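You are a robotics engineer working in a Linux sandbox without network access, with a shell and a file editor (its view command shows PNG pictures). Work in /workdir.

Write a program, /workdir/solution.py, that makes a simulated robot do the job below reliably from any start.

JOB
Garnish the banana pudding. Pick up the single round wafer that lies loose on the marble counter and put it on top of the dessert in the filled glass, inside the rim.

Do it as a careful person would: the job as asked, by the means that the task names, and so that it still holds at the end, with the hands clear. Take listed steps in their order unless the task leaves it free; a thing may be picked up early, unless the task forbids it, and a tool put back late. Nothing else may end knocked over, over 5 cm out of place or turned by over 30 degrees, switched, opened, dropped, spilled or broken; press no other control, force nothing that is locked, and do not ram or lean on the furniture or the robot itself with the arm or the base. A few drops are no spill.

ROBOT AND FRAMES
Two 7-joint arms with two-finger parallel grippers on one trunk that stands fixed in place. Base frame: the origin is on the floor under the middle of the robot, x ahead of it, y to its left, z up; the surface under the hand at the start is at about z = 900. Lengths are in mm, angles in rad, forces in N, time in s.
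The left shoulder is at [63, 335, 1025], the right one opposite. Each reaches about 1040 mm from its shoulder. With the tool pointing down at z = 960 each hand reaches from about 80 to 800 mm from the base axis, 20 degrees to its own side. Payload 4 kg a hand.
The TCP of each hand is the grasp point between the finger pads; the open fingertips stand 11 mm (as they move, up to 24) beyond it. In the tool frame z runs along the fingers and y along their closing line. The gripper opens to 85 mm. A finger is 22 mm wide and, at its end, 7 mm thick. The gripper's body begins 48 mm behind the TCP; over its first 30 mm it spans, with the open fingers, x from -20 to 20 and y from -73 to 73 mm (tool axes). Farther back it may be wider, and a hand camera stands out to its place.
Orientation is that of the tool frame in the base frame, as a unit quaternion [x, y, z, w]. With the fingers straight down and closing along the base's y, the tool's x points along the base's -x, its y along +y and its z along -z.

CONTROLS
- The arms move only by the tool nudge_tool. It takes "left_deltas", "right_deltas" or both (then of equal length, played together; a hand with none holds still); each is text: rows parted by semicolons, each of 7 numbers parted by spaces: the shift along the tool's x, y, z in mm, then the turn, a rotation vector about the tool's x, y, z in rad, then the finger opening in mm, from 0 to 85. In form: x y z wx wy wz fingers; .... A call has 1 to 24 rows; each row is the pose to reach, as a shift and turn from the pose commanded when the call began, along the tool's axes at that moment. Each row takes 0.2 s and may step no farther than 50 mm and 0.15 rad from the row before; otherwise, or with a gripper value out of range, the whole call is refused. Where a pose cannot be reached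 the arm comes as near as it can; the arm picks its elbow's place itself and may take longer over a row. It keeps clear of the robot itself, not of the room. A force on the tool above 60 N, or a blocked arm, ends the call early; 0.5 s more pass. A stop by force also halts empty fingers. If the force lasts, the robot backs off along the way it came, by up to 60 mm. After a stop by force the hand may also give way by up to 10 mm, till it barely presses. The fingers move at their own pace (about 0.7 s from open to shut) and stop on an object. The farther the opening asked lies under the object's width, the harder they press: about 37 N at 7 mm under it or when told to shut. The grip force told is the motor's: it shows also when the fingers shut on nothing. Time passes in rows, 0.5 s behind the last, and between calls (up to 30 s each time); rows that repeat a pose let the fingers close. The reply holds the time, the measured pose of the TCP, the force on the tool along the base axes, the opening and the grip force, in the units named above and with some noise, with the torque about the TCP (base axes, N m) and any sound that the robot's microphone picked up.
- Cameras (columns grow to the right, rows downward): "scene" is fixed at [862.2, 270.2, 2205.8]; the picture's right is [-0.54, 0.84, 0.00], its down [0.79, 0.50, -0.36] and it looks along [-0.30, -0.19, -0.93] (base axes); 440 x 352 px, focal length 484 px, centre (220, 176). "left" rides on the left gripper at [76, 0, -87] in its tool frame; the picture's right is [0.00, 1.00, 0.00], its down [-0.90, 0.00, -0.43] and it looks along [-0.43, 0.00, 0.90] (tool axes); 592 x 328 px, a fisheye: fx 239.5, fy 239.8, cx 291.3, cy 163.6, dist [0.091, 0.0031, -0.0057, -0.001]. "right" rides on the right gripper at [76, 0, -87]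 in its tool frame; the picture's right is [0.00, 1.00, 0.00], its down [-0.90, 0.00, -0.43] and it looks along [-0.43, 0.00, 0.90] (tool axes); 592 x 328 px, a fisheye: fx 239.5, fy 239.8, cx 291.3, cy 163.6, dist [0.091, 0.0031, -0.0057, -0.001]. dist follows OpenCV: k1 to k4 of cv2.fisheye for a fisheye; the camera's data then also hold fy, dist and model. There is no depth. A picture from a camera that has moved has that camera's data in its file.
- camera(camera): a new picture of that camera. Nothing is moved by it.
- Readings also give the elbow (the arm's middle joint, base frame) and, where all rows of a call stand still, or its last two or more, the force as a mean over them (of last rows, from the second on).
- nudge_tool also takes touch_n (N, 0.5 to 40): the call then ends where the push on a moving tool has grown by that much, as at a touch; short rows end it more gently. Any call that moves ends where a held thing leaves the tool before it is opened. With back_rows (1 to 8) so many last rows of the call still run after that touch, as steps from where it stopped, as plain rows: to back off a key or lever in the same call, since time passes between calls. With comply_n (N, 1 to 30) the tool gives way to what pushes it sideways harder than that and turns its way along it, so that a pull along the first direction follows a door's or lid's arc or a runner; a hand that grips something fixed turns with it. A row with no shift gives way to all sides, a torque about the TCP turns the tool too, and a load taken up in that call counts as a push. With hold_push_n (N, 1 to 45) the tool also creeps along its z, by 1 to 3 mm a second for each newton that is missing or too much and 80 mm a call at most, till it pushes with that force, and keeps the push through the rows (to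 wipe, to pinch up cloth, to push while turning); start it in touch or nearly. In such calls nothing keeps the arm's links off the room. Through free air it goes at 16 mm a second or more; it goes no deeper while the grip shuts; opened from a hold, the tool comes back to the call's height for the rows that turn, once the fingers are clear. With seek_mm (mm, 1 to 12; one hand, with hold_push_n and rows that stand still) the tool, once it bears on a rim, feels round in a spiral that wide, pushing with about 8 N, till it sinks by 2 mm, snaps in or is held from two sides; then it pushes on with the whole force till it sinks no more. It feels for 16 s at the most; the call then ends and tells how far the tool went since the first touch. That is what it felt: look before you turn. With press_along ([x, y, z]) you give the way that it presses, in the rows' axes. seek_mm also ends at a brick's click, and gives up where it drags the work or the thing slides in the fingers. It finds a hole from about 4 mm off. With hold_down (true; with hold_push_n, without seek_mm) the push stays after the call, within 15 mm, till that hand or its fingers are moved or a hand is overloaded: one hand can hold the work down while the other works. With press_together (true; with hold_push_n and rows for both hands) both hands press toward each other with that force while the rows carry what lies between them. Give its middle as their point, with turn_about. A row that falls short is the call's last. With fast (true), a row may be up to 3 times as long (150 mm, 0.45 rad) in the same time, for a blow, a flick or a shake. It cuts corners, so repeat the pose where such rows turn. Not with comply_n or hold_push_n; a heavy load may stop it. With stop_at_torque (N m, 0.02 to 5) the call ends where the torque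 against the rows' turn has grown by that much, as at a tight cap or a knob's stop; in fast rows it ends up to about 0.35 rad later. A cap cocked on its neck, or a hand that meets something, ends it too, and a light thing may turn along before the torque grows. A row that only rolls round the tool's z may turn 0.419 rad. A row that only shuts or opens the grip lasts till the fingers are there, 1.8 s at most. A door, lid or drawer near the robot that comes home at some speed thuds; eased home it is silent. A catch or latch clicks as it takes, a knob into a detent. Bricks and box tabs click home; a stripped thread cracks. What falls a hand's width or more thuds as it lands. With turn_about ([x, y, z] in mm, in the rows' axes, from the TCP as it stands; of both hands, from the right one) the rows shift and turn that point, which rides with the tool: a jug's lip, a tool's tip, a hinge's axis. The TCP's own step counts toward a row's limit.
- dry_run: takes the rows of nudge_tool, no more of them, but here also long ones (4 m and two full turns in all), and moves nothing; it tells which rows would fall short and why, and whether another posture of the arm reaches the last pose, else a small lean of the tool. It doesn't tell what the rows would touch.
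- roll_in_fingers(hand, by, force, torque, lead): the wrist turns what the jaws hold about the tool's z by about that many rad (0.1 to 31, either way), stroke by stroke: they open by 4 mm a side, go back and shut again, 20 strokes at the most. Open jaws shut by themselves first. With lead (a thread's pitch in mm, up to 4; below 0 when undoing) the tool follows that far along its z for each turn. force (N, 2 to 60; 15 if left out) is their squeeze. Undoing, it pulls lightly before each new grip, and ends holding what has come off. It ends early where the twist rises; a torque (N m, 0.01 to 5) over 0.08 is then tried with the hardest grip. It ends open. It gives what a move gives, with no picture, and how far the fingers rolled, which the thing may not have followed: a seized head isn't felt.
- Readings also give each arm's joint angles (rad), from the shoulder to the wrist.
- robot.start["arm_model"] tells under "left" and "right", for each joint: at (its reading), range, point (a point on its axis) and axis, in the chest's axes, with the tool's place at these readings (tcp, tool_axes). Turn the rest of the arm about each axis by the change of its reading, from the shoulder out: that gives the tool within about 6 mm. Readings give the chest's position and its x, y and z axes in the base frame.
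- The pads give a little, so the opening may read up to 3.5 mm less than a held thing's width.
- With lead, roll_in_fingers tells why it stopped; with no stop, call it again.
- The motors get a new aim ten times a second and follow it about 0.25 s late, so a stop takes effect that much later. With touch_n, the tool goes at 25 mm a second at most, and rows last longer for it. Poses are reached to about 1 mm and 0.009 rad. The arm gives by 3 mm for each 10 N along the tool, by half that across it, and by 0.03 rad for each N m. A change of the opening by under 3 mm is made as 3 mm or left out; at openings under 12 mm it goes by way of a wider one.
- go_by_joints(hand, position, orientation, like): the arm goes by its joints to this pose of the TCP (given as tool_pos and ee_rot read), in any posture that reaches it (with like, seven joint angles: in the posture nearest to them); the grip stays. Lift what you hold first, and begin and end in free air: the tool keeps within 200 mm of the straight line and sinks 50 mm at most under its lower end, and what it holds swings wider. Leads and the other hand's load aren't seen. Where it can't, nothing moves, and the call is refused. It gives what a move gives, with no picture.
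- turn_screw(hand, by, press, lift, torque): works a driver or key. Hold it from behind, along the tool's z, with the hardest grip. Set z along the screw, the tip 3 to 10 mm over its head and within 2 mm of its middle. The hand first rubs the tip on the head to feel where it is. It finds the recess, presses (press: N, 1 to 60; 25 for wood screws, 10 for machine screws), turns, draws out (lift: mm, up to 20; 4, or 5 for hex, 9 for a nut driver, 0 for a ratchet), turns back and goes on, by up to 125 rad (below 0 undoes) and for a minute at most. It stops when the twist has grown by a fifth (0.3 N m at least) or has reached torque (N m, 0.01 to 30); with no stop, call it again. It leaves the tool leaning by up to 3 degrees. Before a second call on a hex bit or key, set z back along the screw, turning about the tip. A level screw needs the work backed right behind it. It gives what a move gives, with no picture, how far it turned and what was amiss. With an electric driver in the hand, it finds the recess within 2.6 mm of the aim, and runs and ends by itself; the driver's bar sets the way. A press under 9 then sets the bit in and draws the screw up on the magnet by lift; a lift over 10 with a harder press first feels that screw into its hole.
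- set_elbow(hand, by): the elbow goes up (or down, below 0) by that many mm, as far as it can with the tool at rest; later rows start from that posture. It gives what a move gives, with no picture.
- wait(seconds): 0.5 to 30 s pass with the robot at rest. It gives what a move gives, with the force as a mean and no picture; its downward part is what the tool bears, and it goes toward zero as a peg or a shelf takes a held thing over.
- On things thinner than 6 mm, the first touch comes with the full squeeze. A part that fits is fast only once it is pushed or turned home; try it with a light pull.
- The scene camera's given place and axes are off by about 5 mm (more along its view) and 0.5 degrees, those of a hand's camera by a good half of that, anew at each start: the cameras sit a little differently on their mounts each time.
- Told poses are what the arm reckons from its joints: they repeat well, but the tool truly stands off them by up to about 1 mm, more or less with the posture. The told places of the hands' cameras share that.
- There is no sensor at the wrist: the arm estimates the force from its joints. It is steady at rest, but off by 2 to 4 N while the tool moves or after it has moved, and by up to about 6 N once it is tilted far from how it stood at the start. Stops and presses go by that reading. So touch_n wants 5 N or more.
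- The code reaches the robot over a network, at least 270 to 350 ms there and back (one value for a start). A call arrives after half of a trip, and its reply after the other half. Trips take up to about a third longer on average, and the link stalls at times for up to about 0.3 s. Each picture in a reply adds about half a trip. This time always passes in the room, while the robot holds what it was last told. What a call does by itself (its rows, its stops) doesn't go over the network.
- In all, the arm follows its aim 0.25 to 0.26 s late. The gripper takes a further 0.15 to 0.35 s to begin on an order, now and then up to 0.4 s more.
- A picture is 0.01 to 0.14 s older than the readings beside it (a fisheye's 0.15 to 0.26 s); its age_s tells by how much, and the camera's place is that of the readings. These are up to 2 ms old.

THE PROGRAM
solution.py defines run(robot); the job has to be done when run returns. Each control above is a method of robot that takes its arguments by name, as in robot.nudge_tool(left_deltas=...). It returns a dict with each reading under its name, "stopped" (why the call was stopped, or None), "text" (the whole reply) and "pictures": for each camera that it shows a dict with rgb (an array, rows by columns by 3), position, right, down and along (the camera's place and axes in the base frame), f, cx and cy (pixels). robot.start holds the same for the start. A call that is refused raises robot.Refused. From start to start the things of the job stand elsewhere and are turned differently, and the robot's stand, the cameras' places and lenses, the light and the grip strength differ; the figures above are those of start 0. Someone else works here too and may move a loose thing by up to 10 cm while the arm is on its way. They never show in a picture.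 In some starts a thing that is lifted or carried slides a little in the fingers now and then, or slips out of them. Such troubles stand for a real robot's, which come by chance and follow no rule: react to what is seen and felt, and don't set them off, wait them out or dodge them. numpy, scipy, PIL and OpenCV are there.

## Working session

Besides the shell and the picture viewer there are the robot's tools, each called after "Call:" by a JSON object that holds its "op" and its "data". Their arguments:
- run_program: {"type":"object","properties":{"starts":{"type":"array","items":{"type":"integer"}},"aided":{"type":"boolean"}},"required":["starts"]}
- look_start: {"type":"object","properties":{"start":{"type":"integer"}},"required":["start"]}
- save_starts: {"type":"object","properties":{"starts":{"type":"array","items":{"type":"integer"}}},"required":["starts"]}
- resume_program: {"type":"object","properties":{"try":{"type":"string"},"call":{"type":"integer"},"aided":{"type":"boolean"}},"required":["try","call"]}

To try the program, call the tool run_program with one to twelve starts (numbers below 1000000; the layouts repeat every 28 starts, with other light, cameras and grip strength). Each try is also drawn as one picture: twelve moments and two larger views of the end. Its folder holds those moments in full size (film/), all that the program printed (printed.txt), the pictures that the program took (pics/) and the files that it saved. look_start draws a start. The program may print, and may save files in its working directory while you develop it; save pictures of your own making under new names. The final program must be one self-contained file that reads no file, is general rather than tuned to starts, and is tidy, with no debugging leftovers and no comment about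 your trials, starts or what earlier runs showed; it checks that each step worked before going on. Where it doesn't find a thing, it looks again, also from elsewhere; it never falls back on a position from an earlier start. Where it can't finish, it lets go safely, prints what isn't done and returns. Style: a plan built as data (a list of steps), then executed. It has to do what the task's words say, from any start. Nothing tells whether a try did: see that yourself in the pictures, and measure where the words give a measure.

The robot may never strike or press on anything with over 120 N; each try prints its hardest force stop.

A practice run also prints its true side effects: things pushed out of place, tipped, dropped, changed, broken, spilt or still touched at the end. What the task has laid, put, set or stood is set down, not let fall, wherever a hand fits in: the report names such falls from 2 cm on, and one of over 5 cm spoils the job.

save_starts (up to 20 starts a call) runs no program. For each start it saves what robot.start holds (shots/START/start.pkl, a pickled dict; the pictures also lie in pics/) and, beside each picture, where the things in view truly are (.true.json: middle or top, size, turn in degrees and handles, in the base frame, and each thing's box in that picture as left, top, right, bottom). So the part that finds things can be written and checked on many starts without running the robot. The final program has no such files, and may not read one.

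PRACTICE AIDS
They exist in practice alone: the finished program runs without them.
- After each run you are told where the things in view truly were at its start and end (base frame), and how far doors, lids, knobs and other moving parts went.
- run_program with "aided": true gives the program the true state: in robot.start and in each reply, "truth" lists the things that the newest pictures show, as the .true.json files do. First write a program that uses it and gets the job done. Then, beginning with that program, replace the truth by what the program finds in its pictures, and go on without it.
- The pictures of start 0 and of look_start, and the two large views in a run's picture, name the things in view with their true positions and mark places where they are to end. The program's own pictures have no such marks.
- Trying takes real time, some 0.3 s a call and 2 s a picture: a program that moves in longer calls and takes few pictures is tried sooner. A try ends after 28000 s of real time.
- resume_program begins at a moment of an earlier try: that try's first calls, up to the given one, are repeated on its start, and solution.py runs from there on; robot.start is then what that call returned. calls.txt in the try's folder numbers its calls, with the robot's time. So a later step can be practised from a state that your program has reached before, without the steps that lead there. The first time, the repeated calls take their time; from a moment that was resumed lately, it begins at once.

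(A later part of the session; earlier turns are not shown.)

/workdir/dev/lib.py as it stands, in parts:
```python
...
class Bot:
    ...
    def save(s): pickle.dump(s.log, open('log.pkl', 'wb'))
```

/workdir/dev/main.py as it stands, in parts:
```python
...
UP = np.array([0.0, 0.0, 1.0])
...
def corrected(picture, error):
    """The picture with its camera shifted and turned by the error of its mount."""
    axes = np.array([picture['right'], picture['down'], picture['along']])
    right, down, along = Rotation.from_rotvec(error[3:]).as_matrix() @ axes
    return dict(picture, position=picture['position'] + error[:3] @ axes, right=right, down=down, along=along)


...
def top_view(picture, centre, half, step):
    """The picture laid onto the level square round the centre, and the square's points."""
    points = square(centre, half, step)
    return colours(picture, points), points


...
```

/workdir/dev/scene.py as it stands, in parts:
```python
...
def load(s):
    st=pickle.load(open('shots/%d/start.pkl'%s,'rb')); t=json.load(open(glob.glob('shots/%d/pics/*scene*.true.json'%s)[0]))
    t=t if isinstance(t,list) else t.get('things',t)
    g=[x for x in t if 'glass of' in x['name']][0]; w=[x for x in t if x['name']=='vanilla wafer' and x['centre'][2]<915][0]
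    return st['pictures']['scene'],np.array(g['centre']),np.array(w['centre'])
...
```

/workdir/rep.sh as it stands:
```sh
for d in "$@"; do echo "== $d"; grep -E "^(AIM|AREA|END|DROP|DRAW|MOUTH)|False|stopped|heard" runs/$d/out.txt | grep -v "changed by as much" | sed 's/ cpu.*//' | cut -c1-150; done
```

```bash
cd /workdir && bash rep.sh 024_start{26,19,17,1} | grep -v "^carry\|^get room" | cut -c1-125; tail -22 runs/024_start1/out.txt | cut -c1-150; grep -A9 "^AIM" runs/024_start1/out.txt | grep "go t" | head -16 | cut -c1-90; python - <<'EOF'
import pickle, sys
sys.path.insert(0, 'dev')
from main import *
from PIL import Image
L = pickle.load(open('runs/024_start1/log.pkl', 'rb'))
d = [e for e in L if e['step'].startswith('measure')][-1]
ims = [top_view(corrected(e['pic'], e['err']), L[-1]['rim'] - 28 * UP, 60, 0.4)[0] for e in (d, L[-2], L[-1])]
Image.fromarray(np.clip(np.hstack(ims), 0, 255).astype(np.uint8)).save('v/m.png')
EOF
```

```text
== 024_start26
AIM cost 0.0 lead 0 lean 0.00 err [1.5, 0.4, -0.5] rel 40 tilt 0 at [-444.0, 169.0, 904.0]
DROP at [-95, 19, 935]
AIM cost 2.0 lead 1 lean 0.70 err [0.4, 1.9, 4.9] rel 38 tilt 0 at [-54.0, 20.0, 924.0]
DROP at [-95, 15, 935]
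AIM cost 2.0 lead 1 lean 0.70 err [0.0, 1.6, 5.5] rel 39 tilt 0 at [-54.0, 20.0, 924.0]
MOUTH 0.54 [-0.5, -2.0, 0.0]
AREA 344
END [([-9.0, 0.0, 1018.0], 61)]
== 024_start19
AIM cost 0.0 lead 0 lean 0.00 err [-1.2, -0.6, -1.1] rel 37 tilt 0 at [-363.0, -101.0, 904.0]
DROP at [-95, -3, 935]
AIM cost 2.0 lead 1 lean 0.55 err [-7.1, 1.3, 4.8] rel 27 tilt 0 at [-58.0, -4.0, 924.0]
pick the wafer up False
DRAW True from [-58.0, -6.0, 924.0] tilt 0 err [-7.0, 2.0, -4.0] stroke [-90.0, 0.0, -2.0] z 933.0
AIM cost 0.8 lead 1 lean 0.55 err [-1.3, -0.9, -0.1] rel 34 tilt 0 at [-74.0, -3.0, 924.0]
  go t169.9 [689.2, 20.4, 946.1] w26.0 g1.9 Fz1 q4 1.38 q7 0.02 stopped in row 4 (left hand): the held thing left the tool; t
pick the wafer up False
AIM cost 2.1 lead 1 lean 0.55 err [-0.9, -0.5, 1.5] rel 27 tilt 0 at [-71.0, -6.0, 924.0]
DROP at [-95, -4, 935]
DRAW True from [-60.0, 3.0, 924.0] tilt 0 err [-5.0, 0.0, 6.0] stroke [-90.0, 0.0, -2.0] z 934.3
AIM cost 2.0 lead 1 lean 0.55 err [-1.4, 0.1, 2.1] rel 35 tilt 0 at [-69.0, 3.0, 924.0]
MOUTH 0.56 [2.0, 1.0, 0.0]
AREA 610
END [([-6.0, 1.0, 1017.0], 27)]
== 024_start17
AIM cost 0.0 lead 0 lean 0.00 err [-0.6, 0.2, -1.7] rel 37 tilt 0 at [-304.0, 214.0, 904.0]
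DROP at [-95, -10, 935]
AIM cost 2.0 lead 1 lean 0.55 err [-3.0, -0.6, 3.3] rel 35 tilt 0 at [-59.0, -12.0, 924.0]
DROP at [-95, 5, 935]
AIM cost 2.0 lead 1 lean 0.70 err [-1.7, 0.6, 6.0] rel 40 tilt 0 at [-61.0, 3.0, 924.0]
MOUTH 0.52 [1.5, -2.5, 0.0]
AREA 464
END [([-15.0, 16.0, 1022.0], 98)]
== 024_start1
AIM cost 0.0 lead 0 lean 0.00 err [-0.8, -0.2, -1.6] rel 39 tilt 0 at [-439.0, -31.0, 904.0]
pick the wafer up False
AIM cost 0.5 lead 0 lean 0.00 err [-1.2, 0.1, -2.8] rel 93 tilt 0 at [-431.0, -24.0, 904.0]
pick the wafer up False
AIM cost 0.6 lead 0 lean 0.00 err [-0.8, 0.5, -2.7] rel 5 tilt 0 at [-421.0, -26.0, 904.0]
DROP at [-95, -6, 935]
AIM cost 0.9 lead 1 lean 0.70 err [-1.1, 0.2, -1.5] rel 32 tilt 0 at [-59.0, -6.0, 924.0]
DROP at [-95, 12, 935]
AIM cost 1.4 lead 1 lean 0.70 err [-0.9, 0.5, 1.2] rel 69 tilt 0 at [-59.0, 7.0, 924.0]
  go t223.6 [723.9, -79.0, 1028.5] w25.3 g0.1 Fz-1 q4 0.95 q7 -0.24 stopped in row 4 (right hand): the held thing left the to
MOUTH 0.16 [0.0, -2.0, 0.0]
AREA 150
END [([-152.0, -28.0, 924.0], 160)]
surround the wafer True cpu0.0 wafer [805.1, -69.5, 925.2] rim [863.5, -76.5, 1040.0] pose [813.83, -72.88, 928.38, -0.34, 0.7, -3.14]
  go t208.7 [799.1, -67.3, 946.8] w31.5 g0.1 Fz0 q4 0.91 q7 -1.24  
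  go t210.3 [799.2, -67.2, 944.6] w31.5 g0.0 Fz4 q4 0.91 q7 -1.23  
  go t214.3 [799.7, -68.0, 944.9] w27.9 g16.9 Fz3 q4 0.91 q7 -1.24  
  go t217.7 [771.3, -58.1, 956.1] w27.9 g7.9 Fz-1 q4 0.99 q7 -1.28  
pick the wafer up True cpu0.0 wafer [805.1, -69.5, 925.2] rim [863.5, -76.5, 1040.0] pose [785.59, -62.75, 937.58, -0.34, 0.7, -3.14]
  go t221.5 [644.3, -78.7, 968.3] w27.6 g6.6 Fz-1 q4 1.11 q7 -0.26  
carry it to the glass True cpu0.0 wafer [805.1, -69.5, 925.2] rim [863.5, -76.5, 1040.0] pose [648.5, -76.5, 945.0, 0.42, 0.2, -3.14]
  pic 26 scene g [865. -77. 980.] w ([642.0, -80.0, 946.0], 96.0, 28)
check the glass True cpu0.0 wafer [805.1, -69.5, 925.2] rim [863.5, -76.5, 1040.0] pose [648.5, -76.5, 945.0, 0.42, 0.2, -3.14]
  go t223.6 [723.9, -79.0, 1028.5] w25.3 g0.1 Fz-1 q4 0.95 q7 -0.24 stopped in row 4 (right hand): the held thing left the tool; the commanded pose  
  pic 27 right g [865. -77. 980.] w ([713.0, -105.0, 924.0], 23.0, 160)
  go t225.9 [723.9, -78.9, 1028.8] w31.2 g0.1 Fz-0 q4 0.95 q7 -0.24  
  go t227.5 [724.1, -79.1, 1053.8] w31.2 g0.1 Fz-0 q4 0.89 q7 -0.22  
put it on the dessert True cpu0.0 wafer [732.9, -75.6, 915.5] rim [863.5, -76.5, 1040.0] pose [732.89, -75.64, 1031.5, 0.36, 0.42, -3.14]
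MOUTH 0.16 [0.0, -2.0, 0.0]
  go t229.9 [794.1, -99.3, 1109.8] w84.7 g0.0 Fz0 q4 0.73 q7 -0.17  
  pic 28 right g [865. -77. 980.] w ([713.0, -105.0, 924.0], 23.0, 160)
see it on the dessert True cpu0.0 wafer [732.9, -75.6, 915.5] rim [863.5, -76.5, 1040.0] pose [806.4, -94.92, 1090.0, 0.31, 0.6, -3.14]
AREA 150
END [([-152.0, -28.0, 924.0], 160)]
  go t234.8 [299.8, -400.2, 1222.4] w84.7 g0.1 Fz1 q4 1.39 q7 1.77  
  go t52.4 [425.3, -107.3, 960.4] w40.5 g0.1 Fz-1 q4 1.68 q7 -1.54  
  go t58.2 [425.0, -108.4, 922.4] w40.1 g0.1 Fz-0 q4 1.75 q7 -1.55 stopped in row 23 (righ
  go t59.7 [424.9, -108.3, 925.1] w40.5 g0.1 Fz-1 q4 1.76 q7 -1.54  
  go t61.1 [424.9, -108.3, 925.1] w31.2 g0.1 Fz-1 q4 1.76 q7 -1.54  
  go t62.7 [433.3, -101.5, 925.1] w31.2 g0.1 Fz0 q4 1.72 q7 -1.55  
  go t64.3 [432.8, -101.6, 923.2] w31.5 g0.0 Fz6 q4 1.72 q7 -1.55  
  go t66.3 [433.2, -101.3, 925.2] w26.0 g2.7 Fz9 q4 1.72 q7 -1.55  
  go t78.8 [433.2, -99.9, 960.9] w39.5 g0.1 Fz-0 q4 1.64 q7 0.53  
  go t84.5 [432.4, -101.5, 922.4] w39.5 g0.1 Fz0 q4 1.71 q7 0.51 stopped in row 22 (right 
  go t86.0 [432.3, -100.6, 925.0] w39.5 g0.1 Fz-0 q4 1.71 q7 0.50  
  go t87.4 [432.4, -100.7, 925.1] w31.5 g0.0 Fz-1 q4 1.71 q7 0.50  
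  go t89.0 [442.9, -103.8, 925.2] w31.5 g0.1 Fz0 q4 1.68 q7 0.52  
  go t90.6 [442.5, -103.5, 923.4] w31.9 g0.8 Fz6 q4 1.70 q7 0.52  
  go t92.7 [443.2, -102.6, 925.4] w26.0 g2.0 Fz9 q4 1.70 q7 0.52  
  go t104.3 [442.8, -102.1, 960.6] w40.1 g0.0 Fz-0 q4 1.63 q7 -0.97  
  go t110.1 [443.8, -102.8, 922.4] w40.1 g0.1 Fz0 q4 1.69 q7 -0.99 stopped in row 22 (righ
```

View /workdir/v/m.png

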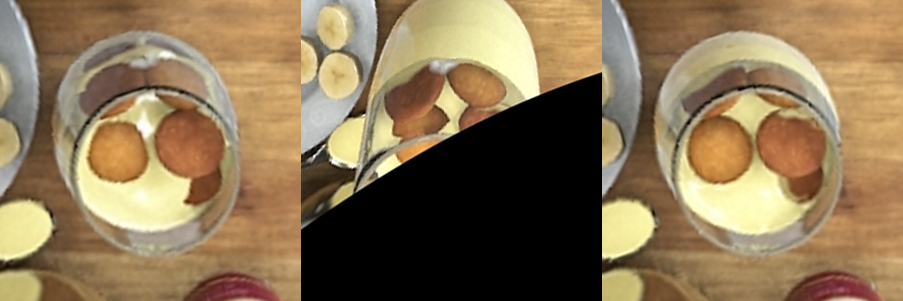

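```bash
cd /workdir; cat dev/main.py
```

```text
"""Garnish the banana pudding: put the loose wafer on the dessert in the filled glass.

Lengths are in mm, angles in rad. A hand's pose is [x, y, z, heading, lean, roll]: the point
between its fingertips, the way it leans, how far it leans from upright, and its roll about the
fingers (pi puts the camera on the side away from the robot).
"""
from collections import Counter, namedtuple
from itertools import product

import cv2
import numpy as np
from scipy.ndimage import gaussian_filter1d
from scipy.optimize import least_squares
from scipy.signal import fftconvolve
from scipy.spatial.transform import Rotation

UP = np.array([0.0, 0.0, 1.0])
COUNTER = 900.0
BOARD = COUNTER + 20                            # the glass stands on a cutting board
WAFER_HEIGHTS = (COUNTER + 1, BOARD + 10)
WAFER_RADIUS = 14.2
WAFER_HALF_LENGTH = 14.5
RIM_RADIUS = 28.3
GLASS_OUTLINE = ([0, 60, 80, 100, 112], [30.5, 44.5, 44.5, 39, 31])     # depths under the rim, and radii
RIM_HEIGHT = BOARD + 120                        # where the search for the rim begins
TRAVEL_HEIGHT = RIM_HEIGHT + 35
EDGE_ZONE = 450.0                               # nearer than this, the counter may end beside the wafer
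STROKE = np.array([-90.0, 0.0, 0.0])            # by which a wafer is drawn out of an awkward place

TIP = 24.0                                      # fingertips beyond the TCP, at the wafer's width
HOVER = 2.8 * UP                                # fingertips just clear of the ground
WIDE, AROUND, LOOSE, GRIP, LET_GO, NARROW = 85.0, 40.0, 31.5, 25.0, 30.5, 12.5      # finger openings
# The hand as boxes: least x, greatest x, half width, and from where to where behind the fingertips.
HAND_BOXES = [(-11, 11, 32, 0, 32), (-16, 16, 50, 32, 52), (-20, 20, 64, 52, 72), (-22, 22, 73, 72, 102),
              (-45, 45, 45, 102, 220), (0, 100, 30, 92, 140)]
HAND_POINTS = np.array([point for x0, x1, y, z0, z1 in HAND_BOXES for point in product(
    np.linspace(x0, x1, 5), np.linspace(-y, y, 7), np.linspace(-z0, -z1, 5))])
# The pads ride up the wafer's dome except where its edge is steep: degrees from its long axis, and cost.
STEEP_SIDES = {30: 0.0, 160: 0.5, 110: 0.6, 70: 0.6}

Wafer = namedtuple('Wafer', 'centre half_length long_axis')     # no long axis where it does not lie flat
Grasp = namedtuple('Grasp', 'cost pose lead_in')                # the fingers come down short by the lead-in
Step = namedtuple('Step', 'name action back_to tries')


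# ---------------------------------------------------------------- pictures

def level(angle):
    """Horizontal unit vectors at these azimuths."""
    return np.stack([np.cos(angle), np.sin(angle), np.zeros_like(angle)], -1)


def apart(a, b):
    """Horizontal distance."""
    return np.linalg.norm(a[..., :2] - b[..., :2], axis=-1)


def corrected(picture, error):
    """The picture with its camera shifted and turned by the error of its mount."""
    axes = np.array([picture['right'], picture['down'], picture['along']])
    right, down, along = Rotation.from_rotvec(error[3:]).as_matrix() @ axes
    return dict(picture, position=picture['position'] + error[:3] @ axes, right=right, down=down, along=along)


def project(picture, points):
    offset = points - picture['position']
    x, y, z = (offset @ picture[axis] for axis in ('right', 'down', 'along'))
    if picture.get('model') == 'fisheye':
        r = np.maximum(np.hypot(x, y), 1e-9)
        angle = np.arctan2(r, z)
        scale = angle * np.polyval([*picture['dist'][::-1], 1.0], angle ** 2) / r
    else:
        scale = 1 / z
    return np.stack([picture['cx'] + picture['f'] * x * scale,
                     picture['cy'] + picture.get('fy', picture['f']) * y * scale], -1)


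def at_height(picture, points, height):
    """Where the lines of sight through the points pass that height."""
    sight = points - picture['position']
    return picture['position'] + sight * (height - picture['position'][2]) / sight[..., 2:]


def colours(picture, points):
    """What the picture shows at a grid of points; black outside it."""
    pixels = project(picture, points).astype(np.float32)
    return np.maximum(cv2.remap(picture['rgb'].astype(np.float32), pixels, None, cv2.INTER_CUBIC), 0)


def square(centre, half, step):
    """A level grid of points round the centre."""
    ticks = np.arange(-half, half + step / 2, step)
    return centre + np.stack(np.broadcast_arrays(ticks[:, None], ticks, 0.0), -1)


def top_view(picture, centre, half, step):
    """The picture laid onto the level square round the centre, and the square's points."""
    points = square(centre, half, step)
    return colours(picture, points), points


def orange(image):
    """About 0 on marble, pudding and banana, 0.3 on wood and 0.5 on a wafer, in light or shade."""
    red, green, blue = np.moveaxis(np.log(image + 15), -1, 0)
    return np.minimum(red - green, green - blue)


def ring(inner, outer, step):
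    ticks = np.arange(-int(outer / step), int(outer / step) + 1) * step
    radius = np.hypot(ticks[:, None], ticks)
    return ((radius >= inner) & (radius <= outer)).astype(np.uint8)


def ring_mean(values, inner, outer, step):
    kernel = ring(inner, outer, step)
    return cv2.filter2D(values, -1, kernel / kernel.sum())


def roundness(image, radius, width, step, blur=0.5, redness=0.0):
    """How well the edges round each point follow a circle of that radius, up to 1."""
    logs = np.log(cv2.GaussianBlur(image, (0, 0), max(blur / step, 0.75)) + 20)
    logs = np.dstack([logs, redness * (logs[..., 0] - logs[..., 1])])
    gx, gy = np.gradient(logs, step, axis=(0, 1))
    edges = ((gx + 1j * gy) ** 2).sum(2) / ((gx ** 2 + gy ** 2).sum(2) + 0.02 ** 2)
    count = int((radius + 3 * width) / step)
    ticks = np.arange(-count, count + 1) * step
    spokes = ticks[:, None] + 1j * ticks
    weight = np.exp(-0.5 * ((abs(spokes) - radius) / width) ** 2)
    return fftconvolve(edges, weight / weight.sum() * np.exp(-2j * np.angle(spokes)), 'same').real


def peaks(score, points, floor, most=1):
    """The best places that score above the floor, well apart from each other."""
    found = []
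    while len(found) < most and score.max() > floor:
        found.append(points[np.unravel_index(score.argmax(), score.shape)])
        score = np.where(apart(points, found[-1]) < 60, -np.inf, score)
    return found


def glasses_in_scene(scene):
    """Round things with wafers set in something pale, the likeliest first."""
    image, points = top_view(scene, np.array([750.0, 0.0, RIM_HEIGHT - 35]), 350, 2)
    wafers = cv2.morphologyEx(orange(image), cv2.MORPH_TOPHAT, ring(0, 20, 2))
    belly = cv2.dilate(roundness(image, 40, 6, 2), ring(0, 8, 2))
    found = peaks(ring_mean(wafers, 0, 28, 2) * belly, points, 0.03, most=3)
    return [np.r_[place[:2], RIM_HEIGHT] for place in found]


def wafers_in_scene(scene, earlier):
    """Orange spots on something pale, then orange spots that the earlier picture lacks."""
    centre = np.array([600.0, 0.0, np.mean(WAFER_HEIGHTS)])
    image, points = top_view(scene, centre, 400, 2)
    hue = orange(image)
    middle = ring_mean(hue, 0, 9, 2)
    spot = middle - cv2.dilate(cv2.GaussianBlur(hue, (0, 0), 1.5), ring(22, 30, 2))
    change = np.log(image + 15) - np.log(top_view(earlier, centre, 400, 2)[0] + 15)
    change = abs(cv2.GaussianBlur(change, (0, 0), 1.5)).mean(2)
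    new = (ring_mean(change, 0, 14, 2) - ring_mean(change, 24, 34, 2)) * (middle > 0.25)
    return peaks(spot, points, 0.2, most=2) + peaks(new, points, 0.04, most=3)


def trace_wafer(picture, centre):
    """Fit the wafer's outline in the level plane through a point near its middle."""
    angles = np.linspace(0, 2 * np.pi, 120, endpoint=False)
    radii = np.arange(10, 18.5, 0.1)
    waves = np.stack([np.ones_like(angles)] + [f(n * angles) for n in (1, 2, 3) for f in (np.cos, np.sin)], 1)
    for _ in range(3):
        rays = colours(picture, centre + level(angles)[:, None] * radii[:, None])
        inside, ground = rays[:, :25].mean((0, 1)), rays[:, -25:].mean((0, 1))
        # Against wood only the redness tells the wafer from its shadow.
        contrast = np.log(rays + 15) @ [-1, 1, 0] if orange(ground) > 0.2 else rays @ (ground - inside)
        slope = gaussian_filter1d(contrast, 4, axis=1, order=1, mode='nearest')
        edge = radii[gaussian_filter1d(slope, 1, axis=0, mode='wrap').argmax(1)]
        fit = least_squares(lambda c: waves @ c - edge, np.r_[WAFER_RADIUS, np.zeros(6)],
                            loss='cauchy', f_scale=0.25).x
        centre = centre + [fit[1], fit[2], 0]
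    return Wafer(centre, fit[0] + np.hypot(fit[3], fit[4]), np.arctan2(fit[4], fit[3]) / 2)


def wafer_in(picture, near, within, floor, rim=None, ovals=False):
    """The wafer that shows near a place and outside the glass, or None. One that leans on something looks oval."""
    shapes = [(1.0, UP)] + list(product((0.75, 0.55) if ovals else (), level(np.arange(8) * np.pi / 8)))
    best, centre, flat = floor, None, True
    for squash, across in shapes:
        points = square(near, within / squash + 20, 0.7)
        points -= (1 - squash) * ((points - near) @ across)[..., None] * across
        image = colours(picture, points)
        score = roundness(image, WAFER_RADIUS, 1.0, 0.7, blur=1.0, redness=4.0) - 0.15 * (squash < 1)
        score *= (ring_mean(orange(image), 0, 10, 0.7) > 0.22) & (apart(points, near) < within)
        if rim is not None:
            score *= apart(at_height(picture, points, rim[2] - 35), rim) > 40
        if score.max() > best:
            best, centre, flat = score.max(), peaks(score, points, floor)[0], squash == 1
    if centre is None:
        return None
    return trace_wafer(picture, centre) if flat else Wafer(centre, WAFER_HALF_LENGTH, None)


def place_by_size(picture, wafer):
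    """Where along its line of sight the wafer lies, judged from how large it looks."""
    eye = picture['position'][2]
    height = eye + (wafer.centre[2] - eye) * WAFER_HALF_LENGTH / wafer.half_length
    return at_height(picture, wafer.centre, np.clip(height, *WAFER_HEIGHTS))


def rim_in(pictures, near, within, rises=(0,), floor=0.6):
    """The middle of the rim that all the pictures show near a place, or None."""
    step = 0.5 if within < 30 else 1.0
    scores, grids = [], []
    for rise in rises:
        views = [top_view(picture, near + rise * UP, within + 35, step) for picture in pictures]
        grids.append(views[0][1])
        score = np.mean([roundness(image, RIM_RADIUS, 1.0, step) for image, _ in views], 0)
        scores.append(score * (apart(grids[-1], near) < within))
    found = peaks(np.array(scores), np.array(grids), floor)
    return found[0] if found else None


def room_for_fingers(picture, centre, offset, direction):
    """The share of the ground under both fingers that looks like the ground right round the wafer."""
    ground = np.median(orange(colours(picture, centre + level(np.arange(0, 6.3, 0.1))[:, None] * [[17], [19]])))
    along = np.r_[-36:-17, 18:37][:, None, None] * level(direction)
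    across = np.arange(-14, 15)[:, None] * level(direction + np.pi / 2)
    return np.mean(abs(orange(colours(picture, centre + offset + along + across)) - ground) < 0.17)


def new_wafer_area(before, after, rim):
    """How many square mm of the dessert's top have changed and now look like a wafer."""
    old, points = top_view(before, rim - 28 * UP, 35, 1)
    new = top_view(after, rim - 28 * UP, 35, 1)[0]
    change = cv2.GaussianBlur(np.log(new + 15) - np.log(old + 15), (0, 0), 1.5)
    change = abs(change - np.median(change, (0, 1))).max(2)
    return np.sum((change > 0.25) & (orange(new) > 0.25) & (apart(points, rim) < 35))


# ---------------------------------------------------------------- a hand

def axes_of(pose):
    return Rotation.from_euler('ZYZ', [pose[3], -pose[4], pose[5]]).as_matrix() @ np.diag([-1.0, 1.0, -1.0])


def shifted(pose, shift):
    return np.r_[pose[:3] + shift, pose[3:]]


class Hand:
    def __init__(self, robot, side):
        self.robot, self.side, self.reply = robot, side, robot.start
        self.sign = 1 if side == 'left' else -1
        model = robot.start['arm_model'][side]
        shoulder, elbow, wrist = np.array(model['point'])[[1, 3, 5]]
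        self.shoulder = shoulder + robot.start['chest position']
        upper, fore = np.linalg.norm(elbow - shoulder), np.linalg.norm(wrist - elbow)
        self.reach = upper + fore - 12              # of the wrist from the shoulder, and its least distance
        self.fold = abs(upper + fore * np.exp(1j * model['range'][3][1])) + 12
        self.length = np.linalg.norm(wrist - model['tcp']) + TIP
        self.tcp, self.axes = self.measured()       # as commanded
        tip = self.tcp + TIP * self.axes[:, 2]
        heading = self.heading(tip)
        self.pose = np.r_[tip, heading, 0.0, np.arctan2(-self.axes[1, 0], -self.axes[0, 0]) - heading]
        self.lens = self.axes.T @ (robot.start['pictures'][side]['position'] - tip)
        self.mount_error = np.zeros(6)
        self.opening = WIDE
        self.halted = False                         # whether the last move ended early

    def read(self, name):
        return self.reply[f'{self.side}_{name}']

    def measured(self):
        return np.array(self.read('tool_pos'), float), Rotation.from_quat(self.read('ee_rot')).as_matrix()

    def holds_wafer(self):
        return self.opening == GRIP and self.read('grasp_force') > 2.5 and self.read('grip_width') > GRIP + 1

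    def look(self):
        return corrected(self.robot.camera(camera=self.side)['pictures'][self.side], self.mount_error)

    def heading(self, point):
        return np.arctan2(point[1] - self.shoulder[1], point[0] - self.shoulder[0])

    def pose_at(self, point, lean=0.0, turn=0.0, roll=np.pi):
        """A pose at the point, leaning more where the arm is too short; out of reach, its lean is infinite."""
        heading = self.heading(point) + turn
        leans = np.arange(lean, 1.3, 0.01)[:, None]
        wrists = point - self.length * (np.sin(leans) * level(heading) - np.cos(leans) * UP)
        leans = leans[np.linalg.norm(wrists - self.shoulder, axis=1) <= self.reach]
        return np.r_[point, heading, leans.min(initial=np.inf), self.sign * roll]

    def pose_over(self, point, height, **options):
        return self.pose_at(np.r_[point[:2], height], **options)

    def pose_viewing(self, point, height, roll=np.pi):
        """A pose with the fingertips at that height and the camera straight over the point."""
        tip = np.r_[point[:2], height]
        pose = self.pose_at(tip, roll=roll)
        for _ in range(3):
            if np.isfinite(pose[4]):
                pose = self.pose_at(tip - axes_of(pose) @ self.lens * [1, 1, 0], roll=roll)
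        return pose

    def reaches(self, pose):
        wrist = pose[:3] - self.length * axes_of(pose)[:, 2]
        return self.fold < np.linalg.norm(wrist - self.shoulder) < self.reach + 1

    def raised(self, pose, height):
< truncated lines 308-424 >
...d that to search, and how clearly it has to show there."""
        if self.wafer is not None:
            yield self.wafer, 170, 0.68
        self.hand.park()
        for place in wafers_in_scene(self.scene_picture(), self.scene):
            yield place, 40, 0.5
        for back, side in product((100, 260, 420), (0, 170, -170)):
            yield np.r_[self.rim[:2] + [-back, side], np.mean(WAFER_HEIGHTS)], 125, 0.65

    def find_wafer(self):
        hand = self.hand
        self.put_back()
        for place, within, floor in self.places_to_search():
            # Along the fingers the camera sees farthest round; from straight above, best into tight places.
            tight = within < 50
            view = (hand.pose_viewing if tight else hand.pose_over)(place, TRAVEL_HEIGHT)
            if place[0] > self.rim[0] + 60 or not np.isfinite(view[4]):
                continue
            if not hand.travel(view, opening=WIDE, rest=1) and hand.reply['stopped']:
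                return False
            picture = hand.look()
            wafer = wafer_in(picture, np.r_[place[:2], np.mean(WAFER_HEIGHTS)], within, floor, self.rim, tight)
            if wafer is not None:
                self.wafer = place_by_size(picture, wafer)
                return True
        return False

    def calibrate_camera(self):
        """Find the error of the hand camera's mount from several views of the resting wafer."""
        hand, place = self.hand, np.r_[self.wafer[:2], WAFER_HEIGHTS[0]]
        hand.mount_error = np.zeros(6)
        leaning = [hand.pose_at(place + 45 * UP, lean) for lean in (0.7, 0.55, 0.4, 0.25)]
        views = [hand.pose_at(place + 90 * UP), hand.pose_viewing(place, COUNTER + 35, np.pi + 1.2),
                 hand.pose_at(place + 35 * UP), hand.pose_viewing(place, COUNTER + 35, np.pi - 1.2),
                 next(filter(hand.reaches, leaning), leaning[-1])]
        sightings = []
        for view in filter(self.clears_glass, views):
            if not hand.move(view, rest=2) and hand.reply['stopped']:
                return False
            picture = hand.look()
            wafer = wafer_in(picture, place, 25, 0.55)
            if wafer is None:
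                return False
            sightings.append((picture, project(picture, wafer.centre)))

        def misfit(x):
            pixels = [project(corrected(picture, x[:6]), x[6:]) - pixel for picture, pixel in sightings]
            return np.r_[np.ravel(pixels) / 0.3, x[:3] / 4, x[3:6] / 0.005]

        fit = least_squares(misfit, np.r_[np.zeros(6), place], loss='soft_l1', x_scale='jac')
        if len(sightings) < 4 or abs(fit.fun).max() > 8:
            return False
        hand.mount_error, self.wafer = fit.x[:6], fit.x[6:]
        return True

    def measure_glass(self):
        """Find the rim from high up, then measure it from three nearer views."""
        hand = self.hand
        self.put_back()
        for self.rim in [self.rim] + self.glasses:
            view = self.over_rim(70, 0, 110)
            if not np.isfinite(view[4]) or not hand.travel(view, rest=1):
                continue
            rim = rim_in([hand.look()], self.rim, 125, rises=(-6, 0, 6))
            if rim is None:
                continue
            self.rim, pictures = rim, []
            for side in (55, -55, 0):
                if not hand.move(self.over_rim(60, side, 50), rest=2):
                    return False
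                pictures.append(hand.look())
            rim = rim_in(pictures, self.rim, 10, rises=np.arange(-12, 13))
            if rim is not None:
                self.rim, self.dessert = rim, pictures[-1]
                return True
        self.rim = self.glasses[0]
        return False

    def lead_in(self, pose):
        """How far the fingers have to slide in under the belly of the glass; None where they cannot get there."""
        low = np.r_[pose[:2], BOARD + 11 * np.sin(pose[4]), pose[3:]]
        for lead_in in np.outer((0, 30), level(pose[3])):
            way = [low, shifted(low, 4 * UP)] + [shifted(low, rise * UP - lead_in) for rise in range(10, 70, 10)]
            if all(self.clears_glass(waypoint, margin=2) for waypoint in way):
                return lead_in
        return None

    def grasps(self, picture, wafer):
        """The ways to put both fingertips down beside a flat wafer."""
        hand, heading = self.hand, self.hand.heading(self.wafer)
        for degrees, lean in product(range(0, 180, 10), (0.0, 0.25, 0.4, 0.55, 0.7, 0.9)):
            closing = wafer.long_axis + np.radians(degrees)
            turn = (closing - heading) % np.pi - np.pi / 2
            # A leaning pad reaches the ground only at its near corner, so that corner goes beside the wafer.
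            offset = (11 * np.cos(lean) + 0.8) * level(heading + turn) if lean else np.zeros(3)
            pose = np.r_[self.wafer + offset, heading + turn, lean, hand.sign * np.pi]
            lead_in = self.lead_in(pose)
            if lead_in is not None and hand.reaches(shifted(pose, 30 * UP + 20 * level(heading))):
                cost = STEEP_SIDES.get(degrees, 1.2) + 0.6 * (lean > 0) + 0.2 * lean + 0.1 * lead_in.any()
                cost += 12 * (1 - room_for_fingers(picture, wafer.centre, offset - lead_in / 2, closing))
                cost += 1.3 * sum(abs(np.sin(turn - failed)) < 0.25 for failed in self.failed_turns)
                yield Grasp(cost, pose, lead_in)

    def aim(self):
        """Look straight down on the wafer and choose how to take it; no grasp where it lies awkwardly."""
        hand = self.hand
        away = (self.wafer - self.rim) * max(80 / apart(self.wafer, self.rim) - 1, 0)      # to see under the belly
        views = [hand.pose_viewing(self.wafer + away, self.wafer[2] + rise) for rise in (30, 55, 95, 150)]
        view = next(filter(self.clears_glass, views), None)
        if view is None or not hand.travel(view, opening=WIDE, rest=2):
            return False
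        picture = hand.look()
        wafer = wafer_in(picture, self.wafer, 22, 0.5, ovals=True)
        if wafer is None:
            return False
        self.wafer = place_by_size(picture, wafer)
        options = [] if wafer.long_axis is None else self.grasps(picture, wafer)
        self.grasp = min(options, key=lambda grasp: grasp.cost, default=None)
        if self.grasp and (self.grasp.cost > 2.4 or len(self.failed_turns) >= 3) and any(self.ways_onto_wafer()):
            self.grasp = None
        return True

    def ways_onto_wafer(self):
        """Moves that lay the fingertips on the wafer: straight down, or aslant under the belly of the glass."""
        hand = self.hand
        if (self.wafer + STROKE)[0] < EDGE_ZONE:
            return
        for lean, slant, past in ((0.8, 0, 13), (0.8, 1, 13), (1.0, 1, 11), (1.0, 1, 8), (1.0, 1, 5)):
            spot = self.wafer + [past, 0, 0]
            touch = hand.pose_over(spot, BOARD + 16, lean=lean, turn=-hand.heading(spot))
            way = np.array([slant, 0, -1])
            if all(self.clears_glass(shifted(touch, -back * way), margin=2) for back in (0, 10, 20, 30)):
                yield shifted(touch, -28 * way), shifted(touch, (8 if slant else 32) * way)

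    def draw_wafer(self):
        """Lay the fingertips on the wafer and slide it toward the robot."""
        hand = self.hand
        above, below = next(self.ways_onto_wafer(), (None, None))
        if above is None or not hand.travel(above, opening=NARROW, rest=1):
            return False
        hand.move(below, step=2.6, pressing=True, touch_n=6)
        touch = hand.pose
        if hand.reply['stopped']:
            hand.move(shifted(touch, -2 * UP), shifted(touch, STROKE - 2 * UP), step=6, pressing=True)
        self.wafer, self.failed_turns = self.wafer + hand.pose[:3] - touch[:3], []
        return hand.rise(30, step=15)

    def free_wafer(self):
        """Where the fingers cannot take the wafer as it lies, draw it into the open."""
        for _ in range(4):
            if self.grasp is None and not (self.draw_wafer() and self.find_wafer() and self.aim()):
                return False
        return self.grasp is not None

    def surround_wafer(self):
        """Check from close by that the wafer still lies there, then lower the fingers till they touch down."""
        hand = self.hand
        above = hand.raised(shifted(self.grasp.pose, 25 * UP - self.grasp.lead_in), COUNTER + 37)
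        way = hand.travel if apart(self.wafer, self.rim) < 250 else hand.move
        if not way(above, opening=AROUND, rest=1) or wafer_in(hand.look(), self.wafer, 7, 0.35) is None:
            return False
        hand.move(shifted(above, -48 * UP), step=2.0, pressing=True, touch_n=6)
        if not hand.reply['stopped']:
            return False
        ground = hand.pose
        self.ground = shifted(ground, self.grasp.lead_in)
        return hand.move(shifted(ground, HOVER), shifted(self.ground, HOVER), step=5)

    def pick_up(self):
        """Centre the wafer between the pads, grip it lightly with the fingertips on the ground, and lift it."""
        hand, ground, lead_in = self.hand, self.ground, self.grasp.lead_in
        hand.move(hand.pose, opening=LOOSE, rest=2)
        if ground[0] < EDGE_ZONE:
            inward = axes_of(ground)[:, 1] * np.sign(axes_of(ground)[0, 1])
            hand.move(shifted(ground, HOVER + 12 * inward), shifted(ground, HOVER + 10.5 * inward), step=4)
            ground = shifted(ground, 10.5 * inward)
        hand.move(shifted(ground, -2 * UP), rest=3, pressing=True)
        height = hand.read('tool_pos')[2]
        hand.move(hand.pose, opening=GRIP, rest=3, pressing=True)
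        rode_up = hand.read('tool_pos')[2] - height > 1.1
        if rode_up or not hand.holds_wafer():
            hand.move(hand.raised(hand.pose, ground[2] + HOVER[2]), opening=AROUND, rest=2)
        hand.move(shifted(ground, 4 * UP), shifted(ground, 12 * UP - lead_in), step=3)
        if hand.holds_wafer():
            self.picked_at, self.failed_turns = shifted(ground, -lead_in), []
            self.seat = axes_of(ground).T @ (self.wafer - self.grasp.pose[:3])
            return True
        self.failed_turns.append(ground[3] - hand.heading(self.wafer))
        hand.rise(20, opening=AROUND, step=10)
        return False

    def still_holding(self):
        """Whether the wafer is in the fingers; if not, it is to be sought under the hand."""
        if not self.hand.holds_wafer():
            self.wafer = np.r_[self.hand.pose[:2], np.mean(WAFER_HEIGHTS)]
        return self.hand.holds_wafer()

    def carry(self):
        """Carry the wafer low to the bare counter in front of the glass."""
        hand = self.hand
        low = hand.pose_over(self.rim - [215, 0, 0], COUNTER + 45, lean=0.2)
        clear = COUNTER + (35 if hand.pose[0] < low[0] else 65)
        arrived = hand.move(hand.raised(hand.pose + 0.1 * (low - hand.pose), clear), low, step=30)
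        return self.still_holding() and arrived

    def check_glass(self):
        """Make sure that the glass still stands where it was measured."""
        now = glasses_in_scene(self.scene_picture())
        before = min(self.glasses, key=lambda place: apart(place, self.rim))
        if any(apart(place, before) < 7 for place in now):
            return True
        self.glasses = now or self.glasses
        return False

    def put_on_dessert(self):
        """Bring the wafer over the glass, lower it as far as the fingers fit, and let go."""
        hand = self.hand
        ahead = level(hand.heading(self.rim))
        lean = hand.pose_at(self.rim + 20 * UP + 8 * ahead)[4]
        mouth = hand.pose_at(self.rim + 4.5 * UP + 2 * ahead, lean)
        mouth = shifted(mouth, -0.6 * axes_of(mouth) @ self.seat * [1, 1, 0])
        beside = shifted(mouth, 24 * UP + 55 * (hand.pose[:3] - mouth[:3]) * [1, 1, 0] / apart(hand.pose, mouth))
        if hand.holds_wafer() and hand.move(beside, shifted(mouth, 24 * UP), shifted(mouth, 14 * UP)):
            hand.move(mouth, step=3, rest=1, touch_n=6)
        over_glass = rim_in([hand.look()], self.rim, 8, floor=0.25) is not None
        if self.still_holding() and not (over_glass and np.linalg.norm(hand.pose[:3] - mouth[:3]) < 8):
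            return False
        hand.move(hand.pose, opening=LET_GO, rest=3)
        hand.rise(25, step=8)
        return True

    def inspect(self):
        """Check that a new wafer lies in the glass."""
        if not self.hand.travel(self.over_rim(60, 0, 50), opening=WIDE, rest=2):
            return False
        return new_wafer_area(self.dessert, self.hand.look(), self.rim) > 60

    def put_back(self):
        """Set a wafer that is still held down where it was taken."""
        hand = self.hand
        if hand.holds_wafer():
            hand.travel(shifted(self.picked_at, 15 * UP))
            hand.move(shifted(self.picked_at, HOVER), step=2, touch_n=6)
            hand.move(hand.pose, opening=AROUND, rest=2)
            self.wafer = self.picked_at[:3]

    def withdraw(self):
        """Leave the hand empty and out of the way."""
        if self.hand is not None:
            self.put_back()
            self.hand.park()


# When a step fails, the work goes back to the step named beside it, so many times at most.
PLAN = [
    Step('look round', Job.look_round, 'look round', 3),
    Step('spot the wafer', Job.find_wafer, 'look round', 2),
    Step('calibrate the hand camera', Job.calibrate_camera, 'spot the wafer', 4),
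    Step('measure the glass', Job.measure_glass, 'look round', 3),
    Step('find the wafer', Job.find_wafer, 'find the wafer', 2),
    Step('aim at the wafer', Job.aim, 'find the wafer', 6),
    Step('get room for the fingers', Job.free_wafer, 'find the wafer', 4),
    Step('surround the wafer', Job.surround_wafer, 'find the wafer', 6),
    Step('pick the wafer up', Job.pick_up, 'aim at the wafer', 12),
    Step('carry it to the glass', Job.carry, 'find the wafer', 6),
    Step('check the glass', Job.check_glass, 'measure the glass', 3),
    Step('put it on the dessert', Job.put_on_dessert, 'measure the glass', 3),
    Step('see it on the dessert', Job.inspect, 'find the wafer', 4),
]


def execute(plan, job):
    """Work through the plan; gives the step that could not be done, or None."""
    names = [step.name for step in plan]
    failures, index = Counter(), 0
    while index < len(plan):
        step = plan[index]
        if job.attempt(step.action):
            index += 1
            continue
        failures[step.name] += 1
        if failures[step.name] >= step.tries:
            return step
        print(f'Could not {step.name}; going back to: {step.back_to}.')
        index = names.index(step.back_to)
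    return None


def run(robot):
    job = Job(robot)
    stuck = execute(PLAN, job)
    job.attempt(Job.withdraw)
    if stuck is None:
        print('Done: the wafer lies on the dessert, inside the rim.')
    else:
        print(f'Not done: could not {stuck.name}, so the pudding is not known to be garnished.')
```

```bash
cd /workdir; cat dev/wrap.py; cat rep.sh; ls runs | tail -20
```

```text
# ======== dev wrapper
import pickle, time
_run = run
DROPS = []
LOG, OUT, STATE = [], [], dict(step='', job=None, truth=None)
def _things(th):
    g = [np.array(t['centre']) for t in th if 'glass of' in t['name']]
    w = [t for t in th if t['name'] == 'vanilla wafer' and t['centre'][2] < 960]
    return (g[0] if g else None), (w[0] if w else None)
class Spy:
    def __init__(s, r): s.r = r; s.start = r.start; s.Refused = r.Refused; s.t = 0
    def camera(s, camera):
        r = s.r.camera(camera=camera); j = STATE['job']
        g, w = _things(r.get('truth', []))
        LOG.append(dict(step=STATE['step'], cam=camera, pic=r['pictures'][camera], g=g, w=w, truth=r.get('truth'), err=j.hand.mount_error.copy() if j.hand else None, rim=j.rim, wafer=j.wafer))
        OUT.append('  pic %d %s g %s w %s' % (len(LOG) - 1, camera, g, w and (w['centre'], w['yaw'], w['tilt'])))
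        if w is not None: STATE['w'] = w
        if g is not None:
            if 'g' in STATE and np.linalg.norm(g - STATE['g']) > 1.5: print('GLASS MOVED', STATE['step'], g - STATE['g'])
            STATE['g'] = g
        return r
    def nudge_tool(s, **k):
        r = s.r.nudge_tool(**k); h = 'left' if 'left_deltas' in k else 'right'; s.t = r['t']
        OUT.append('  go t%.1f %s w%.1f g%.1f Fz%.0f q4 %.2f q7 %.2f %s %s' % (r['t'], r[h + '_tool_pos'], r[h + '_grip_width'], r[h + '_grasp_force'], r[h + '_contact_force'][2], r[h + '_joint angles'][3], r[h + '_joint angles'][6], (r['stopped'] or '')[:80], [l for l in r['text'].split('\n') if 'heard' in l] or ''))
        if 'out of reach' in r['text'] or 'fell short' in r['text']: print('SHORT', STATE['step'], r[h + '_joint angles'], [l for l in r['text'].split('\n') if 'out of reach' in l]); OUT.append('SHORT')
        return r
def _spied(step):
    def action(job):
        STATE['step'] = step.name; STATE['job'] = job; t = time.process_time()
        if step.name == 'carry it to the glass' and DROPS:
            x, y, z = DROPS.pop(0); h = job.hand
            h.travel(h.pose_at(np.r_[job.rim[:2] + [x, y], z], lean=0.5)); h.move(h.pose, opening=34.0, rest=3); job.still_holding(); ok = False
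            if z < 940:
                h.rise(25); h.travel(h.pose_viewing(h.pose, 1000), opening=WIDE, rest=1); h.look(); c = np.array(STATE['w']['centre'])
                at = lambda x: h.pose_at(np.r_[x, c[1], 930.5], lean=0.9, turn=-h.heading(np.r_[x, c[1]]))
                if c[2] > 920 and c[0] > job.rim[0] - 135 and abs(c[1] - job.rim[1]) < 35:
                    h.travel(at(c[0] - 35), opening=NARROW); h.move(at(job.rim[0] - np.sqrt(56 ** 2 - (c[1] - job.rim[1]) ** 2) - 7), step=5); h.move(shifted(h.pose, [-30, 0, 5])); job.still_holding()
            OUT.append('DROP at %s' % [x, y, z])
        else: ok = step.action(job)
        f = lambda v: None if v is None else np.round(v, 1).tolist()
        OUT.append('%s %s cpu%.1f wafer %s rim %s pose %s' % (step.name, ok, time.process_time() - t, f(job.wafer), f(job.rim), job.hand and np.round(job.hand.pose, 2).tolist()))
        if step.name == 'get room for the fingers' and ok and 'w' in STATE:
            w = STATE['w']; gr = job.grasp.pose
            OUT.append('AIM cost %.1f lead %d lean %.2f err %s rel %.0f tilt %d at %s' % (job.grasp.cost, job.grasp.lead_in.any(), gr[4], f(job.wafer - w['centre']), (w['yaw'] - np.degrees(gr[3] + gr[5])) % 180, w['tilt'], f(w['centre'] - STATE['g'] * [1, 1, 0])))
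        if step.name == 'measure the glass' and ok and 'g' in STATE: OUT.append('RIM err %s' % f(job.rim - STATE['g'] - [0, 0, 60]))
        if step.name == 'put it on the dessert':
            im, pts = top_view(corrected(LOG[-1]['pic'], job.hand.mount_error), job.rim, 43, 0.5); sc = roundness(im, RIM_RADIUS, 1.0, 0.5) * (apart(pts, job.rim) < 8)
            OUT.append('MOUTH %.2f %s' % (sc.max(), f(pts[np.unravel_index(sc.argmax(), sc.shape)] - job.rim)))
        if step.name == 'see it on the dessert':
            OUT.append('AREA %d' % new_wafer_area(job.dessert, corrected(LOG[-1]['pic'], job.hand.mount_error), job.rim))
            if LOG[-1]['truth']: OUT.append('END %s' % [(f(t['centre'] - STATE['g'] * [1, 1, 0]), t['tilt']) for t in LOG[-1]['truth'] if 'wafer' in t['name']][:1])
        return ok
    return step._replace(action=action)
_draw = Job.draw_wafer
def _drawn(job):
    w = STATE.get('w'); before = job.wafer.copy()
    ok = _draw(job)
    if w: OUT.append('DRAW %s from %s tilt %d err %s stroke %s z %.1f' % (ok, np.round(w['centre'] - STATE['g'] * [1, 1, 0]).tolist(), w['tilt'], np.round(before - w['centre']).tolist(), np.round(job.wafer - before).tolist(), job.hand.pose[2] - 30))
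    return ok
Job.draw_wafer = _drawn
def run(robot):
    global PLAN
    if 'make_drops' in globals():
        DROPS[:] = make_drops(robot); PLAN = [s._replace(tries=s.tries + len(DROPS)) if s.name.startswith('carry') else s for s in PLAN]
    PLAN = [_spied(s) for s in PLAN]
    try: _run(Spy(robot))
    finally:
        pickle.dump(LOG, open('log.pkl', 'wb')); open('out.txt', 'w').write('\n'.join(OUT))
for d in "$@"; do echo "== $d"; grep -E "^(AIM|AREA|END|DROP|DRAW|MOUTH)|False|stopped|heard" runs/$d/out.txt | grep -v "changed by as much" | sed 's/ cpu.*//' | cut -c1-150; done
020_start11
020_start19
020_start20
020_start21
021_start22
021_start25
021_start3
022_start11
022_start19
022_start21
022_start26
022_start27
023_start1
023_start17
023_start19
023_start26
024_start1
024_start17
024_start19
024_start26
```

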